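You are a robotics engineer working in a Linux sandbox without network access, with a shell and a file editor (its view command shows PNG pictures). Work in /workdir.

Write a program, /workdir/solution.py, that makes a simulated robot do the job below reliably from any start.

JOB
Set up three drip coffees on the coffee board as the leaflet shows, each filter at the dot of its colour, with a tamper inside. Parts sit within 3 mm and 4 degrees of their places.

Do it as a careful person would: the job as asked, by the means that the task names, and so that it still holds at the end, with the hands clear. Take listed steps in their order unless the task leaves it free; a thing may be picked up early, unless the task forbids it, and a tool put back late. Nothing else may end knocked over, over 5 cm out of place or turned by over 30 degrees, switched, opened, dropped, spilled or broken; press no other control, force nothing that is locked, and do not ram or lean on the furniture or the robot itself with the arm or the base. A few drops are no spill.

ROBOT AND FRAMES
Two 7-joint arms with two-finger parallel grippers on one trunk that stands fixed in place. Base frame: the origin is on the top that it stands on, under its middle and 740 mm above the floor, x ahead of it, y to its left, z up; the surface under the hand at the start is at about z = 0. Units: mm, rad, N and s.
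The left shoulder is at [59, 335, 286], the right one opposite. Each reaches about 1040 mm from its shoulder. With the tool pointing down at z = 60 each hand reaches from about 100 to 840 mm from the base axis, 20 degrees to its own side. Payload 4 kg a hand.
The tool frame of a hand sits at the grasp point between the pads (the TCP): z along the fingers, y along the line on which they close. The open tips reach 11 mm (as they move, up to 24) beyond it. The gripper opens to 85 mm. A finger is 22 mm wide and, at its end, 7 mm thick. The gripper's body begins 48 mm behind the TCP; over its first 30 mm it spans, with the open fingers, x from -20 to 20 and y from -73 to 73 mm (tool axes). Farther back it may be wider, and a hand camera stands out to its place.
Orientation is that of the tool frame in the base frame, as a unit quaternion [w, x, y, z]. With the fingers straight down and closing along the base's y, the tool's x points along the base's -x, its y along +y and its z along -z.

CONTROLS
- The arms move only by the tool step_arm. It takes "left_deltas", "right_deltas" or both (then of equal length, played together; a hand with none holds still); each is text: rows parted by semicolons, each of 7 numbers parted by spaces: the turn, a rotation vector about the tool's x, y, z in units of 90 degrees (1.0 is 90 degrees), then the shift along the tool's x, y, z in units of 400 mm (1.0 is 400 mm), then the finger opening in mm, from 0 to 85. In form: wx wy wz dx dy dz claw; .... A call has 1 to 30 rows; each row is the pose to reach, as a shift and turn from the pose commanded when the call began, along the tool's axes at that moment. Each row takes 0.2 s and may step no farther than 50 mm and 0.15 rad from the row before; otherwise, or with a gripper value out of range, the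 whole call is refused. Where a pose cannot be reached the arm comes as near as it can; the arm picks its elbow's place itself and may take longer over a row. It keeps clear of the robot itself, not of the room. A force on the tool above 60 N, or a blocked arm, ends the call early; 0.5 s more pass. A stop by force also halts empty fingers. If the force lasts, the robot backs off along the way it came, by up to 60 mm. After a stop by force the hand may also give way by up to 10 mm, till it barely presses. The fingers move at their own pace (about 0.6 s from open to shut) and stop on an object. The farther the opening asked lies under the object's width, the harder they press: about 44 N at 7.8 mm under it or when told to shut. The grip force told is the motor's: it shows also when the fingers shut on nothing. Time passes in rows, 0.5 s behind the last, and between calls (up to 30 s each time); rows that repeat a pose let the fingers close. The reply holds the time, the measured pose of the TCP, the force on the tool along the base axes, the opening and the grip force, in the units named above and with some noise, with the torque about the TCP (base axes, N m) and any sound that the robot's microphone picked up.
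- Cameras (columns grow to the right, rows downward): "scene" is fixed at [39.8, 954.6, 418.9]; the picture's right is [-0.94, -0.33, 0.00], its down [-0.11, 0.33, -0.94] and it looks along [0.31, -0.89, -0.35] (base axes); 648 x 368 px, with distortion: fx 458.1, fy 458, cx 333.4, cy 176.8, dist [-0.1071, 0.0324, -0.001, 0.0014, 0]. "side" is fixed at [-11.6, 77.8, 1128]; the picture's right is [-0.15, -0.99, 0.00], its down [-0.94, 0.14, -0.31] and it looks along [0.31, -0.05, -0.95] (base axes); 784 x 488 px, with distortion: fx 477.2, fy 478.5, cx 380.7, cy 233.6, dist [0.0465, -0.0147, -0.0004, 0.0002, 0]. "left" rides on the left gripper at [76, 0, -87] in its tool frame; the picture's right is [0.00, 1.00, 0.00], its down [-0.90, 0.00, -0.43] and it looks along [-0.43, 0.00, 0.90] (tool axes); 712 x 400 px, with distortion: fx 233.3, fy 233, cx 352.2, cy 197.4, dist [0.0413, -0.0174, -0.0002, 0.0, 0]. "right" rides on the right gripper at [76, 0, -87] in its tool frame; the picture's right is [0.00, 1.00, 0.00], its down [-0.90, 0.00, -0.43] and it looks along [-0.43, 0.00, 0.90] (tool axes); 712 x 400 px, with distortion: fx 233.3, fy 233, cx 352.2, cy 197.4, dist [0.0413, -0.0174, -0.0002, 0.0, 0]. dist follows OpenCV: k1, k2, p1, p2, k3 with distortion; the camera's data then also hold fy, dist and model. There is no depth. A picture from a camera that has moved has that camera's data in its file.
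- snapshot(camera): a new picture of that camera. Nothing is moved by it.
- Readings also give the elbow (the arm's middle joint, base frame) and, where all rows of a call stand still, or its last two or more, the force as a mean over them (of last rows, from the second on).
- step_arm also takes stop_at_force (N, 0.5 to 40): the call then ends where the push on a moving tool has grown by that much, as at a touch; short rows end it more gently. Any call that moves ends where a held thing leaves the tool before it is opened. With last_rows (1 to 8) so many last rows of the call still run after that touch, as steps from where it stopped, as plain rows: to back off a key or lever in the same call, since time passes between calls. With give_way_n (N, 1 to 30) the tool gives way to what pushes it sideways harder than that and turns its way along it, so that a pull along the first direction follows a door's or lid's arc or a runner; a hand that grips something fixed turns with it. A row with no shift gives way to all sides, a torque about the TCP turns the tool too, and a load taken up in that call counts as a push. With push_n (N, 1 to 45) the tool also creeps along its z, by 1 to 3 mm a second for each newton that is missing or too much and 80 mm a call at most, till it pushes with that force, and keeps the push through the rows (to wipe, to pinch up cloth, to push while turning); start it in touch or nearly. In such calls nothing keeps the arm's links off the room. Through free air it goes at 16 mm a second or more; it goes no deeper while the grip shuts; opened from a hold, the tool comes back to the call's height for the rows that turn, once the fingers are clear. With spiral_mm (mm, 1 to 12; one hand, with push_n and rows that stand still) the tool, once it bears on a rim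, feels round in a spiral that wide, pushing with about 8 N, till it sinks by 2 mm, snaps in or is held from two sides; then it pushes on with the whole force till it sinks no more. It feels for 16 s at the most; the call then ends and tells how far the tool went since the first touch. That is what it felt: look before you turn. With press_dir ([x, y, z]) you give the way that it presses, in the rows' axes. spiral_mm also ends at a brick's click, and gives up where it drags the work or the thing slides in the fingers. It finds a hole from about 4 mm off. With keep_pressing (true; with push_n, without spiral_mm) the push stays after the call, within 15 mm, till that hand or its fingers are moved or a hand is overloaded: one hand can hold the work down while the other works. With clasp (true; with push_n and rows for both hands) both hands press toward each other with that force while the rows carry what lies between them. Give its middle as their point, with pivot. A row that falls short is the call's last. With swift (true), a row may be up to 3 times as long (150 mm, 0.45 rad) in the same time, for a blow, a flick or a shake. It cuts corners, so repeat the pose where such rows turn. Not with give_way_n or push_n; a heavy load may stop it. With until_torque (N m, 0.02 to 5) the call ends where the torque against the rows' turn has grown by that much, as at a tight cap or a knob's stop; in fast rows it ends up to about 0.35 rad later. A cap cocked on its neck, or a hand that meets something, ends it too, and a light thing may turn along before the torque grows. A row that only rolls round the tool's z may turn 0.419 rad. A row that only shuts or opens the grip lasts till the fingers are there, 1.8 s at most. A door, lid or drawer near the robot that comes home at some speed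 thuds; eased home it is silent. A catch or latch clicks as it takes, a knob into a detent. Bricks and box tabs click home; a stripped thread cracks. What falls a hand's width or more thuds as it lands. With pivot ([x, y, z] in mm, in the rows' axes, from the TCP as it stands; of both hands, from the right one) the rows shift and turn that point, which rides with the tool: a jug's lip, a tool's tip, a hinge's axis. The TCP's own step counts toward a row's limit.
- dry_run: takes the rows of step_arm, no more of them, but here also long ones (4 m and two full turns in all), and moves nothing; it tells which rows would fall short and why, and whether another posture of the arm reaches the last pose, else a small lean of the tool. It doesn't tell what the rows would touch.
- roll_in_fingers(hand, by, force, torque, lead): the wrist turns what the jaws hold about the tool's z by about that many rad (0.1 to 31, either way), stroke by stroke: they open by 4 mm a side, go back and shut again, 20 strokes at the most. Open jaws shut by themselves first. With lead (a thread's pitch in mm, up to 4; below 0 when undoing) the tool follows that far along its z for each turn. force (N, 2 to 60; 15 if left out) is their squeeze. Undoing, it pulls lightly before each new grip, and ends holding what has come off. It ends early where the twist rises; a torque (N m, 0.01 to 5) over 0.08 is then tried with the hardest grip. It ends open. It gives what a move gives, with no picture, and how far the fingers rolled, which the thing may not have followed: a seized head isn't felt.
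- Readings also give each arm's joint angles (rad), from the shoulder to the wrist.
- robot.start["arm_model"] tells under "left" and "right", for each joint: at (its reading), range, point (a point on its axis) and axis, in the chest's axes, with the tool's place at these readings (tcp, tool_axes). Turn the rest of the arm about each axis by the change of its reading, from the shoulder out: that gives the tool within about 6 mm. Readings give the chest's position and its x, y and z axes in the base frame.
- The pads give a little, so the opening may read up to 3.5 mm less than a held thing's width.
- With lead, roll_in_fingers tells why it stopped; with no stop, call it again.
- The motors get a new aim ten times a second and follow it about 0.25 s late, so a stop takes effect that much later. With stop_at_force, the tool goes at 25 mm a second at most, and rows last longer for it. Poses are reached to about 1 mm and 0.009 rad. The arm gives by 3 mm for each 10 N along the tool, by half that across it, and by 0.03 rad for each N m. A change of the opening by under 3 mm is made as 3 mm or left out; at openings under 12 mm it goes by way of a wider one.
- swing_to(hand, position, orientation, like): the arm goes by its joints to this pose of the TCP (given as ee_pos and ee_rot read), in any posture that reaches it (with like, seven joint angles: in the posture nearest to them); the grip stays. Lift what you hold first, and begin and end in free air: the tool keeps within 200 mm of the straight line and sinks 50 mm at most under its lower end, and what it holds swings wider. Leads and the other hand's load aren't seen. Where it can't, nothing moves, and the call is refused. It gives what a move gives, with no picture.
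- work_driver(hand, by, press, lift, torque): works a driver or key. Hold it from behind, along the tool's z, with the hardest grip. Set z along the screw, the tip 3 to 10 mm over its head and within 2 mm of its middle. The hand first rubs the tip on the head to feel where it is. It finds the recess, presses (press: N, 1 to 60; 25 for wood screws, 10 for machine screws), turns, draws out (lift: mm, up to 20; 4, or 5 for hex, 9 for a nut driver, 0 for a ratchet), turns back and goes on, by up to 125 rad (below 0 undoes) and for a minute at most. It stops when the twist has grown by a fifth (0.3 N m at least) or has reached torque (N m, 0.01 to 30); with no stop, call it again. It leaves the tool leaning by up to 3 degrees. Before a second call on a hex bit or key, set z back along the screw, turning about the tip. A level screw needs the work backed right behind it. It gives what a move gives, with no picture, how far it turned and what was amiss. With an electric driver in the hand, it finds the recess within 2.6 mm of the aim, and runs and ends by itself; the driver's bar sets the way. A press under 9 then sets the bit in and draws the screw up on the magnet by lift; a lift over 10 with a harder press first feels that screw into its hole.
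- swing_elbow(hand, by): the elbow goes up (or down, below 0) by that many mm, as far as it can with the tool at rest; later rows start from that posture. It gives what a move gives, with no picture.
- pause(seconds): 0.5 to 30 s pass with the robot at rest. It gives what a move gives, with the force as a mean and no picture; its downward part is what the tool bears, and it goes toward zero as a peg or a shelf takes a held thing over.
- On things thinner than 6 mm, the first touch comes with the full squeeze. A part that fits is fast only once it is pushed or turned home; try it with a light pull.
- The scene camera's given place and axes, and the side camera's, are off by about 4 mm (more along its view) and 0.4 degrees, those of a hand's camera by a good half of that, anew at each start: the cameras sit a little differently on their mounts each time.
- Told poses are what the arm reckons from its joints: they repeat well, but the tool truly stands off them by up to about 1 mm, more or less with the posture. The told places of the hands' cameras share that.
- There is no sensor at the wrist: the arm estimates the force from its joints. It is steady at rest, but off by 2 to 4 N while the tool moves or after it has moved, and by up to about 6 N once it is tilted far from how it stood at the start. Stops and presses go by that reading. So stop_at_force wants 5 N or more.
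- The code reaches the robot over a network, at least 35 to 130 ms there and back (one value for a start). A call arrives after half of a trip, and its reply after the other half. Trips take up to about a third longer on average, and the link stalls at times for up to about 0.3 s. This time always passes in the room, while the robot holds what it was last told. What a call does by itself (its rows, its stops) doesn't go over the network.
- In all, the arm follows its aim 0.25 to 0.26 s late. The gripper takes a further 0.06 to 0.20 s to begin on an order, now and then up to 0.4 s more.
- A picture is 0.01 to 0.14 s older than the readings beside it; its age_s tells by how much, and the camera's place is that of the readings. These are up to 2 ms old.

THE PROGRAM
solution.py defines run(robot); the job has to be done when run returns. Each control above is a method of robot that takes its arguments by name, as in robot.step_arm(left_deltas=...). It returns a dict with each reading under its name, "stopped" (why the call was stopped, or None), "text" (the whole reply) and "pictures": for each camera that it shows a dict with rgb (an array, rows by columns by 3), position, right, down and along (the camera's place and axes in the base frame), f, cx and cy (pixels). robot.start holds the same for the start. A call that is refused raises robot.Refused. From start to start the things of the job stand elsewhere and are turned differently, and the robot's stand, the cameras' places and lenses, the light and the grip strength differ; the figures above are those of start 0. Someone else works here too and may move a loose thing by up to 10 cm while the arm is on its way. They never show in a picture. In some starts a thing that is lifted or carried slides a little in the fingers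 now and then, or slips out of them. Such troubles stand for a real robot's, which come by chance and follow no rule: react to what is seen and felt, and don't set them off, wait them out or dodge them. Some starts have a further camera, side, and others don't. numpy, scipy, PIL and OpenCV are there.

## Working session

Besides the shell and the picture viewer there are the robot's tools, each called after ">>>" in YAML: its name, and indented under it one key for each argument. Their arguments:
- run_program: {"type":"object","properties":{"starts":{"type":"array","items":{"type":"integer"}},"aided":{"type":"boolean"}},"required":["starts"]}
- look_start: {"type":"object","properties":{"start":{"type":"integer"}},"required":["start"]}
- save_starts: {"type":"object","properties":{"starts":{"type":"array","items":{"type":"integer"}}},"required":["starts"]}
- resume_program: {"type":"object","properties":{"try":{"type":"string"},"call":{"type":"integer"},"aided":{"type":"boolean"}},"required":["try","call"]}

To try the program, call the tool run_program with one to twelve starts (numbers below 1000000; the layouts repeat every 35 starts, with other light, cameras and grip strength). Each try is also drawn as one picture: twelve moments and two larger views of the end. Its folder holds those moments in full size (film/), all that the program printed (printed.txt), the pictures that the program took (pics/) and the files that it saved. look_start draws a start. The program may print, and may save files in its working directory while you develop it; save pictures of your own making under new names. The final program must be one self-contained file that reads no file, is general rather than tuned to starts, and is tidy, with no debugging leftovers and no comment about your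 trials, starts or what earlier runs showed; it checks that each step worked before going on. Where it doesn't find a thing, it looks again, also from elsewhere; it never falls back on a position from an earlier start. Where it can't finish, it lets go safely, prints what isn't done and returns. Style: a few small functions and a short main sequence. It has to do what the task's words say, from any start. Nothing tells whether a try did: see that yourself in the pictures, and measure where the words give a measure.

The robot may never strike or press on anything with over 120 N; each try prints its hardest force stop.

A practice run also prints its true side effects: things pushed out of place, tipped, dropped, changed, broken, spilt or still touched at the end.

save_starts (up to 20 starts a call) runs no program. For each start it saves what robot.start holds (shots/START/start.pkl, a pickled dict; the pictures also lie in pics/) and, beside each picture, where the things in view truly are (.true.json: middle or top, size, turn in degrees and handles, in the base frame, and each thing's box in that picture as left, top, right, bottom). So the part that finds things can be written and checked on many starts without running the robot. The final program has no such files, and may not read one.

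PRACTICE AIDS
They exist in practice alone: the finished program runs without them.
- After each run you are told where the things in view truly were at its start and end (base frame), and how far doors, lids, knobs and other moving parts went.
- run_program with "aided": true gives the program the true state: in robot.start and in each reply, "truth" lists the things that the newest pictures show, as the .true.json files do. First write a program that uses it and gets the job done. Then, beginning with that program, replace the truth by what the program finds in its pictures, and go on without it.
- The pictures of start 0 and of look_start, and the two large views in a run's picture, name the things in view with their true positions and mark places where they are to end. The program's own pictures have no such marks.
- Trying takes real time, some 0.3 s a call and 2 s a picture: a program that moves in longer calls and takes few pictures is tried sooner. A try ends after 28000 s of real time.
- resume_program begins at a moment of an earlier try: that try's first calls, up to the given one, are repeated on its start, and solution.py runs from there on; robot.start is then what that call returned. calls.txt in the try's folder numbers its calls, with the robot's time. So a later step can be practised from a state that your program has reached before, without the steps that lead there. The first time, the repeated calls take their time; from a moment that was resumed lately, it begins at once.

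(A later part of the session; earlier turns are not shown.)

View /workdir/runs/033_start1023/film.png

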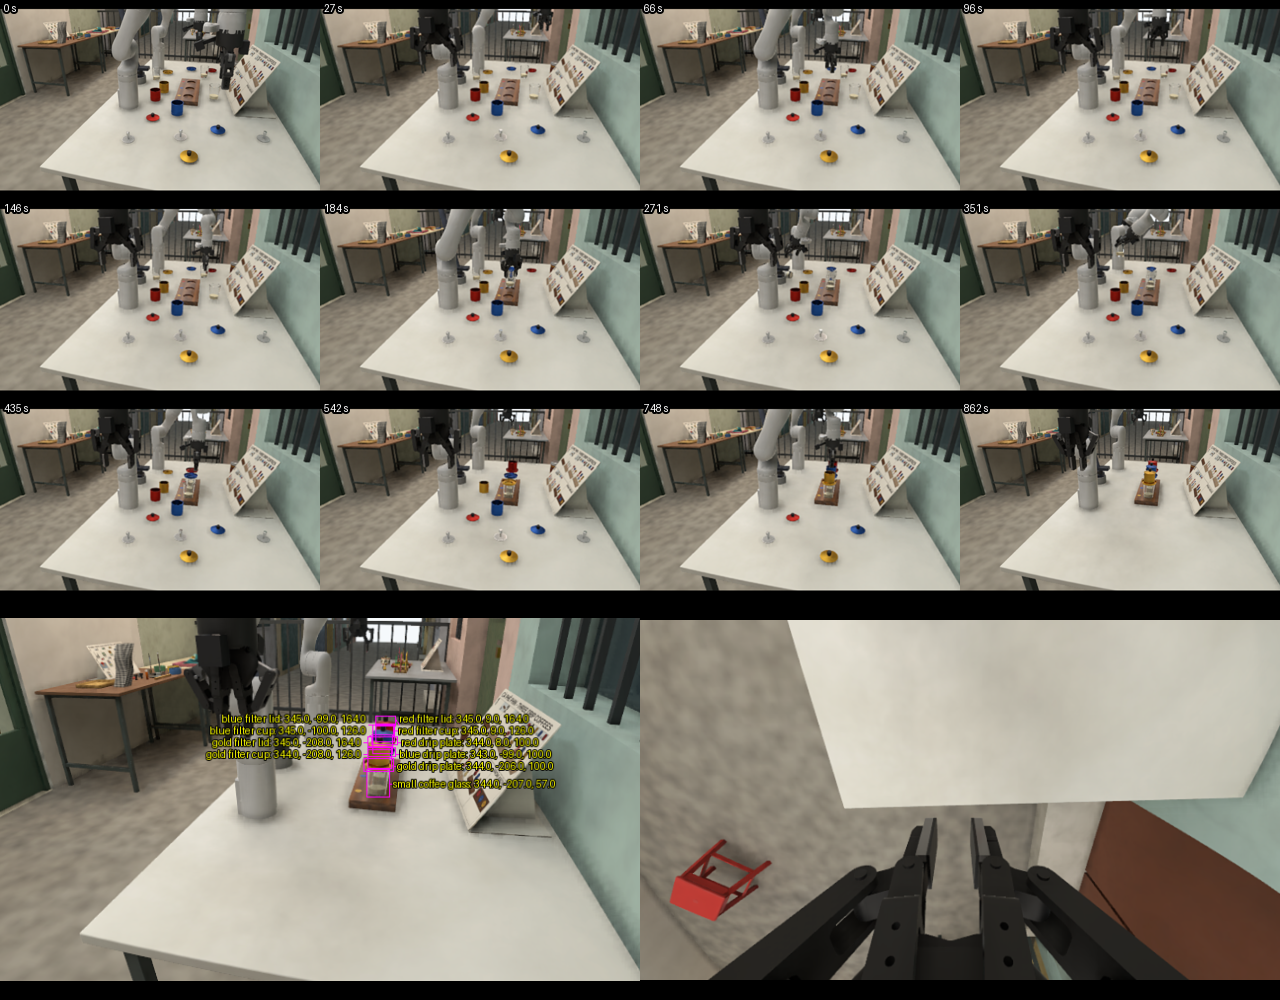

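>>> run_program:
  starts: [1013,1014,1027,1028,1029,1030,1031,1032,1033,1034,1035]

```text
start 1013: the program ran to its end; ended at 728 s after 454 calls; force stops 0; side effects: none; picture: runs/034_start1013/film.png
truly, at the start (base frame, mm): small coffee glass middle [272.0, 352.0, 41.0], turned 75.0 degrees; red drip plate middle [375.0, 418.0, 8.0], turned -103.0 degrees; red filter cup middle [99.0, -180.0, 30.0], turned 36.0 degrees; coffee tamper middle [203.0, -341.0, 18.0], turned -176.0 degrees; red filter lid middle [460.0, -313.0, 14.0], turned -30.0 degrees; small coffee glass middle [191.0, 103.0, 41.0], turned 151.0 degrees; blue drip plate middle [407.0, 575.0, 8.0], turned 30.0 degrees; blue filter cup middle [368.0, -385.0, 30.0], turned -179.0 degrees; coffee tamper middle [364.0, -222.0, 18.0], turned 138.0 degrees; blue filter lid middle [616.0, -219.0, 14.0], turned 105.0 degrees; small coffee glass middle [454.0, 128.0, 41.0], turned 21.0 degrees; gold drip plate middle [225.0, 561.0, 8.0], turned -45.0 degrees; gold filter cup middle [222.0, -174.0, 30.0], turned 118.0 degrees; coffee tamper middle [540.0, -124.0, 18.0], turned 142.0 degrees; gold filter lid middle [174.0, -27.0, 14.0], turned 144.0 degrees; leaflet middle [642.0, 193.0, 133.0], turned -93.0 degrees
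truly, at the end (base frame, mm): small coffee glass middle [344.0, -8.0, 57.0], turned 0.0 degrees; red drip plate middle [344.0, 208.0, 100.0], turned -111.0 degrees; red filter cup middle [343.0, 208.0, 126.0], turned -165.0 degrees; coffee tamper middle [344.0, -9.0, 136.0], turned 126.0 degrees; red filter lid middle [344.0, 208.0, 164.0], turned 24.0 degrees; small coffee glass middle [344.0, 99.0, 57.0], turned -144.0 degrees; blue drip plate middle [344.0, 100.0, 100.0], turned -2.0 degrees; blue filter cup middle [344.0, 100.0, 126.0], turned -97.0 degrees; coffee tamper middle [342.0, 100.0, 136.0], turned 174.0 degrees; blue filter lid middle [344.0, 99.0, 164.0], turned 150.0 degrees; small coffee glass middle [344.0, 208.0, 57.0], turned 25.0 degrees; gold drip plate middle [344.0, -8.0, 100.0], turned -168.0 degrees; gold filter cup middle [344.0, -8.0, 126.0], turned 126.0 degrees; coffee tamper middle [343.0, 209.0, 136.0], turned 107.0 degrees; gold filter lid middle [344.0, -8.0, 164.0], turned 124.0 degrees
the red cup slipped out of the fingers; trying again
the tamper slipped out of the fingers; trying again
the tamper slipped out of the fingers; trying again
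All three coffees are set up.

start 1014: the program ran to its end; ended at 578 s after 380 calls; force stops 0; side effects: none; picture: runs/034_start1014/film.png
truly, at the start (base frame, mm): small coffee glass middle [199.0, 304.0, 41.0], turned 108.0 degrees; red drip plate middle [313.0, 577.0, 8.0], turned -2.0 degrees; red filter cup middle [372.0, -40.0, 30.0], turned 53.0 degrees; coffee tamper middle [231.0, -36.0, 18.0], turned 10.0 degrees; red filter lid middle [133.0, 169.0, 14.0], turned -6.0 degrees; small coffee glass middle [296.0, 438.0, 41.0], turned 35.0 degrees; blue drip plate middle [423.0, 436.0, 8.0], turned 136.0 degrees; blue filter cup middle [221.0, -141.0, 30.0], turned -162.0 degrees; coffee tamper middle [337.0, -182.0, 18.0], turned 84.0 degrees; blue filter lid middle [440.0, -154.0, 14.0], turned 152.0 degrees; small coffee glass middle [470.0, 540.0, 41.0], turned -173.0 degrees; gold drip plate middle [106.0, 460.0, 8.0], turned -98.0 degrees; gold filter cup middle [463.0, 259.0, 30.0], turned 145.0 degrees; coffee tamper middle [562.0, -179.0, 18.0], turned 31.0 degrees; gold filter lid middle [467.0, 50.0, 14.0], turned -162.0 degrees; coffee tin lid middle [650.0, 600.0, 92.0], turned -90.0 degrees
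truly, at the end (base frame, mm): small coffee glass middle [345.0, 201.0, 57.0], turned 3.0 degrees; red drip plate middle [345.0, 309.0, 100.0], turned -35.0 degrees; red filter cup middle [344.0, 308.0, 126.0], turned 98.0 degrees; coffee tamper middle [344.0, 308.0, 136.0], turned 70.0 degrees; red filter lid middle [344.0, 308.0, 164.0], turned -67.0 degrees; small coffee glass middle [344.0, 308.0, 57.0], turned 6.0 degrees; blue drip plate middle [344.0, 201.0, 100.0], turned 66.0 degrees; blue filter cup middle [344.0, 200.0, 126.0], turned -82.0 degrees; coffee tamper middle [344.0, 199.0, 136.0], turned 117.0 degrees; blue filter lid middle [344.0, 200.0, 164.0], turned -171.0 degrees; small coffee glass middle [345.0, 93.0, 57.0], turned 166.0 degrees; gold drip plate middle [343.0, 92.0, 100.0], turned 61.0 degrees; gold filter cup middle [344.0, 92.0, 126.0], turned 26.0 degrees; coffee tamper middle [344.0, 92.0, 136.0], turned 70.0 degrees; gold filter lid middle [345.0, 93.0, 164.0], turned 162.0 degrees
All three coffees are set up.

start 1027: the program ran to its end; ended at 631 s after 407 calls; force stops 0; side effects: none; picture: runs/034_start1027/film.png
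truly, at the start (base frame, mm): small coffee glass middle [214.0, -160.0, 41.0], turned -5.0 degrees; red drip plate middle [312.0, 192.0, 8.0], turned -102.0 degrees; red filter cup middle [483.0, -202.0, 30.0], turned 80.0 degrees; coffee tamper middle [200.0, -379.0, 18.0], turned 116.0 degrees; red filter lid middle [236.0, -597.0, 14.0], turned -15.0 degrees; small coffee glass middle [105.0, 104.0, 41.0], turned -82.0 degrees; blue drip plate middle [441.0, 234.0, 8.0], turned -84.0 degrees; blue filter cup middle [471.0, -358.0, 30.0], turned 29.0 degrees; coffee tamper middle [256.0, -508.0, 18.0], turned -84.0 degrees; blue filter lid middle [349.0, -351.0, 14.0], turned 163.0 degrees; small coffee glass middle [453.0, 43.0, 41.0], turned -13.0 degrees; gold drip plate middle [154.0, 196.0, 8.0], turned -176.0 degrees; gold filter cup middle [589.0, -394.0, 30.0], turned 118.0 degrees; coffee tamper middle [404.0, -592.0, 18.0], turned -38.0 degrees; gold filter lid middle [113.0, -207.0, 14.0], turned -169.0 degrees; coffee board middle [338.0, -100.0, 12.0], turned -90.0 degrees
truly, at the end (base frame, mm): small coffee glass middle [344.0, -100.0, 57.0], turned -4.0 degrees; red drip plate middle [344.0, 8.0, 100.0], turned -137.0 degrees; red filter cup middle [344.0, 9.0, 126.0], turned 128.0 degrees; coffee tamper middle [346.0, 9.0, 136.0], turned 57.0 degrees; red filter lid middle [344.0, 8.0, 164.0], turned 91.0 degrees; small coffee glass middle [345.0, -207.0, 57.0], turned 158.0 degrees; blue drip plate middle [344.0, -101.0, 100.0], turned -141.0 degrees; blue filter cup middle [345.0, -98.0, 126.0], turned 87.0 degrees; coffee tamper middle [345.0, -99.0, 136.0], turned -3.0 degrees; blue filter lid middle [345.0, -98.0, 164.0], turned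 -154.0 degrees; small coffee glass middle [344.0, 9.0, 57.0], turned -26.0 degrees; gold drip plate middle [345.0, -208.0, 100.0], turned 67.0 degrees; gold filter cup middle [345.0, -209.0, 126.0], turned 117.0 degrees; coffee tamper middle [345.0, -210.0, 136.0], turned 23.0 degrees; gold filter lid middle [344.0, -208.0, 164.0], turned -132.0 degrees
All three coffees are set up.

start 1028: the program ran to its end; ended at 670 s after 436 calls; force stops 0; side effects: none; picture: runs/034_start1028/film.png
truly, at the start (base frame, mm): small coffee glass middle [400.0, 118.0, 41.0], turned 83.0 degrees; red drip plate middle [211.0, 389.0, 8.0], turned 108.0 degrees; red filter cup middle [427.0, -49.0, 30.0], turned -56.0 degrees; coffee tamper middle [279.0, -416.0, 18.0], turned 26.0 degrees; red filter lid middle [96.0, -13.0, 14.0], turned 85.0 degrees; small coffee glass middle [284.0, 502.0, 41.0], turned 96.0 degrees; blue drip plate middle [469.0, 451.0, 8.0], turned -42.0 degrees; blue filter cup middle [126.0, -226.0, 30.0], turned -110.0 degrees; coffee tamper middle [347.0, -276.0, 18.0], turned -15.0 degrees; blue filter lid middle [289.0, -151.0, 14.0], turned -155.0 degrees; small coffee glass middle [341.0, 385.0, 41.0], turned -95.0 degrees; gold drip plate middle [85.0, 560.0, 8.0], turned 55.0 degrees; gold filter cup middle [462.0, -160.0, 30.0], turned -51.0 degrees; coffee tamper middle [643.0, -155.0, 18.0], turned 98.0 degrees; gold filter lid middle [138.0, 99.0, 14.0], turned -49.0 degrees; leaflet middle [584.0, 159.0, 133.0], turned -88.0 degrees
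truly, at the end (base frame, mm): small coffee glass middle [295.0, 150.0, 57.0], turned 122.0 degrees; red drip plate middle [294.0, 259.0, 100.0], turned -80.0 degrees; red filter cup middle [294.0, 259.0, 126.0], turned 5.0 degrees; coffee tamper middle [295.0, 42.0, 136.0], turned 106.0 degrees; red filter lid middle [295.0, 258.0, 164.0], turned 112.0 degrees; small coffee glass middle [294.0, 42.0, 57.0], turned -3.0 degrees; blue drip plate middle [294.0, 149.0, 100.0], turned -66.0 degrees; blue filter cup middle [294.0, 150.0, 126.0], turned -107.0 degrees; coffee tamper middle [294.0, 258.0, 136.0], turned 29.0 degrees; blue filter lid middle [294.0, 150.0, 164.0], turned -131.0 degrees; small coffee glass middle [295.0, 259.0, 57.0], turned -123.0 degrees; gold drip plate middle [294.0, 42.0, 100.0], turned -95.0 degrees; gold filter cup middle [294.0, 42.0, 126.0], turned -1.0 degrees; coffee tamper middle [294.0, 150.0, 136.0], turned 100.0 degrees; gold filter lid middle [294.0, 42.0, 164.0], turned -27.0 degrees
the blue cup slipped out of the fingers; trying again
the blue cup slipped out of the fingers; trying again
All three coffees are set up.

start 1029: the program ran to its end; ended at 565 s after 380 calls; force stops 0; side effects: none; picture: runs/034_start1029/film.png
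truly, at the start (base frame, mm): small coffee glass middle [166.0, 111.0, 41.0], turned 126.0 degrees; red drip plate middle [458.0, 429.0, 8.0], turned 180.0 degrees; red filter cup middle [399.0, -52.0, 30.0], turned -169.0 degrees; coffee tamper middle [182.0, -231.0, 18.0], turned 139.0 degrees; red filter lid middle [225.0, -47.0, 14.0], turned 164.0 degrees; small coffee glass middle [399.0, 529.0, 41.0], turned -32.0 degrees; blue drip plate middle [462.0, 304.0, 8.0], turned 12.0 degrees; blue filter cup middle [129.0, -108.0, 30.0], turned -61.0 degrees; coffee tamper middle [331.0, -165.0, 18.0], turned 48.0 degrees; blue filter lid middle [588.0, -92.0, 14.0], turned -4.0 degrees; small coffee glass middle [218.0, 383.0, 41.0], turned -122.0 degrees; gold drip plate middle [55.0, 482.0, 8.0], turned 156.0 degrees; gold filter cup middle [477.0, 122.0, 30.0], turned -32.0 degrees; coffee tamper middle [499.0, -43.0, 18.0], turned -109.0 degrees; gold filter lid middle [448.0, -199.0, 14.0], turned 3.0 degrees; coffee board middle [338.0, 200.0, 12.0], turned -90.0 degrees
truly, at the end (base frame, mm): small coffee glass middle [344.0, 200.0, 57.0], turned -149.0 degrees; red drip plate middle [344.0, 308.0, 100.0], turned 177.0 degrees; red filter cup middle [344.0, 308.0, 126.0], turned -126.0 degrees; coffee tamper middle [344.0, 92.0, 136.0], turned -45.0 degrees; red filter lid middle [344.0, 308.0, 164.0], turned -139.0 degrees; small coffee glass middle [345.0, 93.0, 57.0], turned -57.0 degrees; blue drip plate middle [344.0, 201.0, 100.0], turned 8.0 degrees; blue filter cup middle [344.0, 200.0, 126.0], turned -5.0 degrees; coffee tamper middle [345.0, 200.0, 136.0], turned 79.0 degrees; blue filter lid middle [344.0, 201.0, 164.0], turned 34.0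 degrees; small coffee glass middle [344.0, 308.0, 57.0], turned -160.0 degrees; gold drip plate middle [344.0, 91.0, 100.0], turned -51.0 degrees; gold filter cup middle [344.0, 92.0, 126.0], turned -105.0 degrees; coffee tamper middle [344.0, 308.0, 136.0], turned -75.0 degrees; gold filter lid middle [344.0, 93.0, 164.0], turned 40.0 degrees
All three coffees are set up.

start 1030: the program ran to its end; ended at 617 s after 392 calls; force stops 0; side effects: none; picture: runs/034_start1030/film.png
truly, at the start (base frame, mm): small coffee glass middle [399.0, 376.0, 41.0], turned -5.0 degrees; red drip plate middle [68.0, 186.0, 8.0], turned -26.0 degrees; red filter cup middle [490.0, -236.0, 30.0], turned 172.0 degrees; coffee tamper middle [286.0, -316.0, 18.0], turned 154.0 degrees; red filter lid middle [111.0, -157.0, 14.0], turned -130.0 degrees; small coffee glass middle [483.0, 65.0, 41.0], turned -170.0 degrees; blue drip plate middle [421.0, 269.0, 8.0], turned -158.0 degrees; blue filter cup middle [177.0, 52.0, 30.0], turned -68.0 degrees; coffee tamper middle [380.0, -419.0, 18.0], turned 14.0 degrees; blue filter lid middle [647.0, -247.0, 14.0], turned -86.0 degrees; small coffee glass middle [472.0, 143.0, 41.0], turned -91.0 degrees; gold drip plate middle [202.0, 363.0, 8.0], turned 169.0 degrees; gold filter cup middle [488.0, -86.0, 30.0], turned 161.0 degrees; coffee tamper middle [475.0, -339.0, 18.0], turned 65.0 degrees; gold filter lid middle [422.0, -536.0, 14.0], turned 127.0 degrees; leaflet middle [654.0, 40.0, 133.0], turned -90.0 degrees
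truly, at the end (base frame, mm): small coffee glass middle [344.0, -108.0, 57.0], turned -85.0 degrees; red drip plate middle [345.0, 108.0, 100.0], turned -28.0 degrees; red filter cup middle [344.0, 109.0, 126.0], turned -144.0 degrees; coffee tamper middle [344.0, 109.0, 136.0], turned -153.0 degrees; red filter lid middle [344.0, 109.0, 164.0], turned -87.0 degrees; small coffee glass middle [344.0, 0.0, 57.0], turned 158.0 degrees; blue drip plate middle [343.0, 0.0, 100.0], turned 150.0 degrees; blue filter cup middle [344.0, 1.0, 126.0], turned -65.0 degrees; coffee tamper middle [345.0, -107.0, 136.0], turned 65.0 degrees; blue filter lid middle [343.0, 0.0, 164.0], turned -150.0 degrees; small coffee glass middle [345.0, 109.0, 57.0], turned -116.0 degrees; gold drip plate middle [344.0, -107.0, 100.0], turned -31.0 degrees; gold filter cup middle [345.0, -107.0, 126.0], turned -161.0 degrees; coffee tamper middle [344.0, 1.0, 136.0], turned 114.0 degrees; gold filter lid middle [346.0, -107.0, 164.0], turned -165.0 degrees
All three coffees are set up.

start 1031: the program ran to its end; ended at 606 s after 410 calls; force stops 0; side effects: none; picture: runs/034_start1031/film.png
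truly, at the start (base frame, mm): small coffee glass middle [497.0, 165.0, 41.0], turned 96.0 degrees; red drip plate middle [351.0, 583.0, 8.0], turned -131.0 degrees; red filter cup middle [122.0, -105.0, 30.0], turned -144.0 degrees; coffee tamper middle [210.0, -381.0, 18.0], turned -141.0 degrees; red filter lid middle [249.0, -200.0, 14.0], turned 2.0 degrees; small coffee glass middle [484.0, 61.0, 41.0], turned 2.0 degrees; blue drip plate middle [644.0, 363.0, 8.0], turned -160.0 degrees; blue filter cup middle [456.0, -81.0, 30.0], turned 48.0 degrees; coffee tamper middle [445.0, -206.0, 18.0], turned -112.0 degrees; blue filter lid middle [544.0, -213.0, 14.0], turned -134.0 degrees; small coffee glass middle [387.0, 318.0, 41.0], turned 8.0 degrees; gold drip plate middle [179.0, 351.0, 8.0], turned 24.0 degrees; gold filter cup middle [139.0, 45.0, 30.0], turned 27.0 degrees; coffee tamper middle [471.0, -365.0, 18.0], turned 109.0 degrees; gold filter lid middle [362.0, -309.0, 14.0], turned -159.0 degrees; coffee board middle [338.0, 100.0, 12.0], turned -90.0 degrees
truly, at the end (base frame, mm): small coffee glass middle [344.0, -8.0, 57.0], turned 52.0 degrees; red drip plate middle [345.0, 208.0, 100.0], turned -165.0 degrees; red filter cup middle [345.0, 208.0, 126.0], turned -116.0 degrees; coffee tamper middle [344.0, -8.0, 136.0], turned 153.0 degrees; red filter lid middle [345.0, 208.0, 164.0], turned 49.0 degrees; small coffee glass middle [344.0, 100.0, 57.0], turned -4.0 degrees; blue drip plate middle [346.0, 100.0, 100.0], turned -160.0 degrees; blue filter cup middle [344.0, 101.0, 126.0], turned 85.0 degrees; coffee tamper middle [344.0, 208.0, 136.0], turned -69.0 degrees; blue filter lid middle [344.0, 101.0, 164.0], turned -106.0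 degrees; small coffee glass middle [345.0, 207.0, 57.0], turned -14.0 degrees; gold drip plate middle [344.0, -10.0, 100.0], turned -109.0 degrees; gold filter cup middle [344.0, -8.0, 126.0], turned 9.0 degrees; coffee tamper middle [344.0, 102.0, 136.0], turned -165.0 degrees; gold filter lid middle [344.0, -7.0, 164.0], turned -115.0 degrees
the tamper slipped out of the fingers; trying again
All three coffees are set up.

start 1032: the program ran to its end; ended at 766 s after 483 calls; force stops 0; side effects: none; picture: runs/034_start1032/film.png
truly, at the start (base frame, mm): small coffee glass middle [397.0, 344.0, 41.0], turned -51.0 degrees; red drip plate middle [423.0, 510.0, 8.0], turned 137.0 degrees; red filter cup middle [544.0, -405.0, 30.0], turned 159.0 degrees; coffee tamper middle [160.0, -412.0, 18.0], turned 109.0 degrees; red filter lid middle [117.0, 1.0, 14.0], turned 18.0 degrees; small coffee glass middle [479.0, -11.0, 41.0], turned 129.0 degrees; blue drip plate middle [454.0, 167.0, 8.0], turned -88.0 degrees; blue filter cup middle [103.0, -215.0, 30.0], turned -78.0 degrees; coffee tamper middle [259.0, -282.0, 18.0], turned -104.0 degrees; blue filter lid middle [631.0, -226.0, 14.0], turned 144.0 degrees; small coffee glass middle [550.0, 491.0, 41.0], turned -15.0 degrees; gold drip plate middle [281.0, 575.0, 8.0], turned 4.0 degrees; gold filter cup middle [422.0, -278.0, 30.0], turned -31.0 degrees; coffee tamper middle [418.0, -402.0, 18.0], turned 33.0 degrees; gold filter lid middle [200.0, 131.0, 14.0], turned -126.0 degrees; coffee board middle [338.0, 100.0, 12.0], turned -90.0 degrees
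truly, at the end (base frame, mm): small coffee glass middle [345.0, 209.0, 57.0], turned -82.0 degrees; red drip plate middle [345.0, 209.0, 100.0], turned 117.0 degrees; red filter cup middle [345.0, 208.0, 126.0], turned -130.0 degrees; coffee tamper middle [345.0, -8.0, 136.0], turned -76.0 degrees; red filter lid middle [385.0, 171.0, 38.0], turned -129.0 degrees; small coffee glass middle [344.0, 100.0, 57.0], turned 163.0 degrees; blue drip plate middle [343.0, 101.0, 100.0], turned 106.0 degrees; blue filter cup middle [344.0, 100.0, 126.0], turned 58.0 degrees; coffee tamper middle [345.0, 209.0, 136.0], turned -99.0 degrees; blue filter lid middle [343.0, 100.0, 164.0], turned -140.0 degrees; small coffee glass middle [344.0, -9.0, 57.0], turned -83.0 degrees; gold drip plate middle [346.0, -8.0, 100.0], turned 57.0 degrees; gold filter cup middle [346.0, -8.0, 126.0], turned 24.0 degrees; coffee tamper middle [343.0, 100.0, 136.0], turned 102.0 degrees; gold filter lid middle [346.0, -8.0, 164.0], turned -150.0 degrees
the gold plate slipped out of the fingers; trying again
the red lid slipped out of the fingers; trying again
the red lid was not found
Not done: lid at the red dot

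start 1033: the program ran to its end; ended at 555 s after 378 calls; force stops 0; side effects: none; picture: runs/034_start1033/film.png
truly, at the start (base frame, mm): small coffee glass middle [535.0, 374.0, 41.0], turned 6.0 degrees; red drip plate middle [469.0, 274.0, 8.0], turned 116.0 degrees; red filter cup middle [370.0, -182.0, 30.0], turned -114.0 degrees; coffee tamper middle [259.0, -350.0, 18.0], turned -43.0 degrees; red filter lid middle [202.0, -122.0, 14.0], turned 80.0 degrees; small coffee glass middle [289.0, 370.0, 41.0], turned 52.0 degrees; blue drip plate middle [418.0, 474.0, 8.0], turned -9.0 degrees; blue filter cup middle [443.0, 72.0, 30.0], turned 1.0 degrees; coffee tamper middle [447.0, -396.0, 18.0], turned 86.0 degrees; blue filter lid middle [592.0, -166.0, 14.0], turned 30.0 degrees; small coffee glass middle [167.0, 274.0, 41.0], turned -8.0 degrees; gold drip plate middle [182.0, 466.0, 8.0], turned -90.0 degrees; gold filter cup middle [117.0, -190.0, 30.0], turned -17.0 degrees; coffee tamper middle [506.0, -318.0, 18.0], turned 10.0 degrees; gold filter lid middle [214.0, 129.0, 14.0], turned -110.0 degrees; leaflet middle [657.0, 110.0, 133.0], turned -93.0 degrees
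truly, at the end (base frame, mm): small coffee glass middle [345.0, -7.0, 57.0], turned -50.0 degrees; red drip plate middle [345.0, 209.0, 100.0], turned 85.0 degrees; red filter cup middle [344.0, 209.0, 126.0], turned -78.0 degrees; coffee tamper middle [345.0, 101.0, 136.0], turned 19.0 degrees; red filter lid middle [343.0, 209.0, 164.0], turned 130.0 degrees; small coffee glass middle [344.0, 209.0, 57.0], turned 19.0 degrees; blue drip plate middle [345.0, 101.0, 100.0], turned -25.0 degrees; blue filter cup middle [344.0, 101.0, 126.0], turned -19.0 degrees; coffee tamper middle [345.0, -8.0, 136.0], turned 144.0 degrees; blue filter lid middle [344.0, 100.0, 164.0], turned 129.0 degrees; small coffee glass middle [345.0, 100.0, 57.0], turned -125.0 degrees; gold drip plate middle [344.0, -7.0, 100.0], turned 145.0 degrees; gold filter cup middle [344.0, -8.0, 126.0], turned 17.0 degrees; coffee tamper middle [344.0, 208.0, 136.0], turned 71.0 degrees; gold filter lid middle [345.0, -8.0, 164.0], turned -133.0 degrees
All three coffees are set up.

start 1034: the program ran to its end; ended at 631 s after 391 calls; force stops 0; side effects: none; picture: runs/034_start1034/film.png
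truly, at the start (base frame, mm): small coffee glass middle [191.0, 357.0, 41.0], turned 30.0 degrees; red drip plate middle [331.0, 459.0, 8.0], turned -108.0 degrees; red filter cup middle [302.0, -382.0, 30.0], turned 91.0 degrees; coffee tamper middle [220.0, -281.0, 18.0], turned 69.0 degrees; red filter lid middle [411.0, -97.0, 14.0], turned 87.0 degrees; small coffee glass middle [183.0, 122.0, 41.0], turned 14.0 degrees; blue drip plate middle [421.0, 612.0, 8.0], turned -167.0 degrees; blue filter cup middle [263.0, -100.0, 30.0], turned -107.0 degrees; coffee tamper middle [342.0, -274.0, 18.0], turned -109.0 degrees; blue filter lid middle [549.0, -183.0, 14.0], turned -90.0 degrees; small coffee glass middle [500.0, 470.0, 41.0], turned 14.0 degrees; gold drip plate middle [476.0, 358.0, 8.0], turned 84.0 degrees; gold filter cup middle [480.0, 48.0, 30.0], turned -24.0 degrees; coffee tamper middle [433.0, -214.0, 18.0], turned -53.0 degrees; gold filter lid middle [220.0, 19.0, 14.0], turned -46.0 degrees; coffee board middle [338.0, 150.0, 12.0], turned -90.0 degrees
truly, at the end (base frame, mm): small coffee glass middle [344.0, 258.0, 57.0], turned -86.0 degrees; red drip plate middle [344.0, 258.0, 100.0], turned -117.0 degrees; red filter cup middle [345.0, 258.0, 126.0], turned -133.0 degrees; coffee tamper middle [345.0, 43.0, 136.0], turned 100.0 degrees; red filter lid middle [344.0, 258.0, 164.0], turned 72.0 degrees; small coffee glass middle [345.0, 151.0, 57.0], turned 14.0 degrees; blue drip plate middle [344.0, 150.0, 100.0], turned 168.0 degrees; blue filter cup middle [344.0, 150.0, 126.0], turned -82.0 degrees; coffee tamper middle [344.0, 149.0, 136.0], turned -61.0 degrees; blue filter lid middle [344.0, 150.0, 164.0], turned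 -48.0 degrees; small coffee glass middle [344.0, 42.0, 57.0], turned -65.0 degrees; gold drip plate middle [345.0, 42.0, 100.0], turned 36.0 degrees; gold filter cup middle [345.0, 43.0, 126.0], turned -36.0 degrees; coffee tamper middle [344.0, 257.0, 136.0], turned -51.0 degrees; gold filter lid middle [345.0, 42.0, 164.0], turned -29.0 degrees
All three coffees are set up.

start 1035: the program ran to its end; ended at 678 s after 412 calls; force stops 0; side effects: none; picture: runs/034_start1035/film.png
truly, at the start (base frame, mm): small coffee glass middle [206.0, 384.0, 41.0], turned -11.0 degrees; red drip plate middle [336.0, 448.0, 8.0], turned 172.0 degrees; red filter cup middle [488.0, 141.0, 30.0], turned 6.0 degrees; coffee tamper middle [238.0, -281.0, 18.0], turned -101.0 degrees; red filter lid middle [539.0, -177.0, 14.0], turned 11.0 degrees; small coffee glass middle [179.0, 290.0, 41.0], turned 136.0 degrees; blue drip plate middle [468.0, 417.0, 8.0], turned 147.0 degrees; blue filter cup middle [140.0, -72.0, 30.0], turned -108.0 degrees; coffee tamper middle [313.0, -447.0, 18.0], turned 116.0 degrees; blue filter lid middle [400.0, -130.0, 14.0], turned 158.0 degrees; small coffee glass middle [179.0, 193.0, 41.0], turned 139.0 degrees; gold drip plate middle [146.0, 507.0, 8.0], turned 46.0 degrees; gold filter cup middle [217.0, 100.0, 30.0], turned 79.0 degrees; coffee tamper middle [421.0, -284.0, 18.0], turned -52.0 degrees; gold filter lid middle [501.0, 46.0, 14.0], turned -93.0 degrees; coffee tin lid middle [650.0, 500.0, 92.0], turned -90.0 degrees
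truly, at the end (base frame, mm): small coffee glass middle [344.0, -8.0, 57.0], turned -111.0 degrees; red drip plate middle [345.0, 208.0, 100.0], turned 155.0 degrees; red filter cup middle [345.0, 208.0, 126.0], turned -38.0 degrees; coffee tamper middle [344.0, 100.0, 136.0], turned -66.0 degrees; red filter lid middle [345.0, 209.0, 164.0], turned 55.0 degrees; small coffee glass middle [345.0, 100.0, 57.0], turned 27.0 degrees; blue drip plate middle [345.0, 101.0, 100.0], turned 140.0 degrees; blue filter cup middle [344.0, 100.0, 126.0], turned -65.0 degrees; blue filter lid middle [344.0, 101.0, 164.0], turned -176.0 degrees; small coffee glass middle [345.0, 208.0, 57.0], turned 110.0 degrees; gold drip plate middle [345.0, -7.0, 100.0], turned 142.0 degrees; gold filter cup middle [345.0, -7.0, 126.0], turned 70.0 degrees; coffee tamper middle [345.0, 208.0, 136.0], turned 2.0 degrees; gold filter lid middle [344.0, -8.0, 164.0], turned -110.0 degrees
All three coffees are set up.
```

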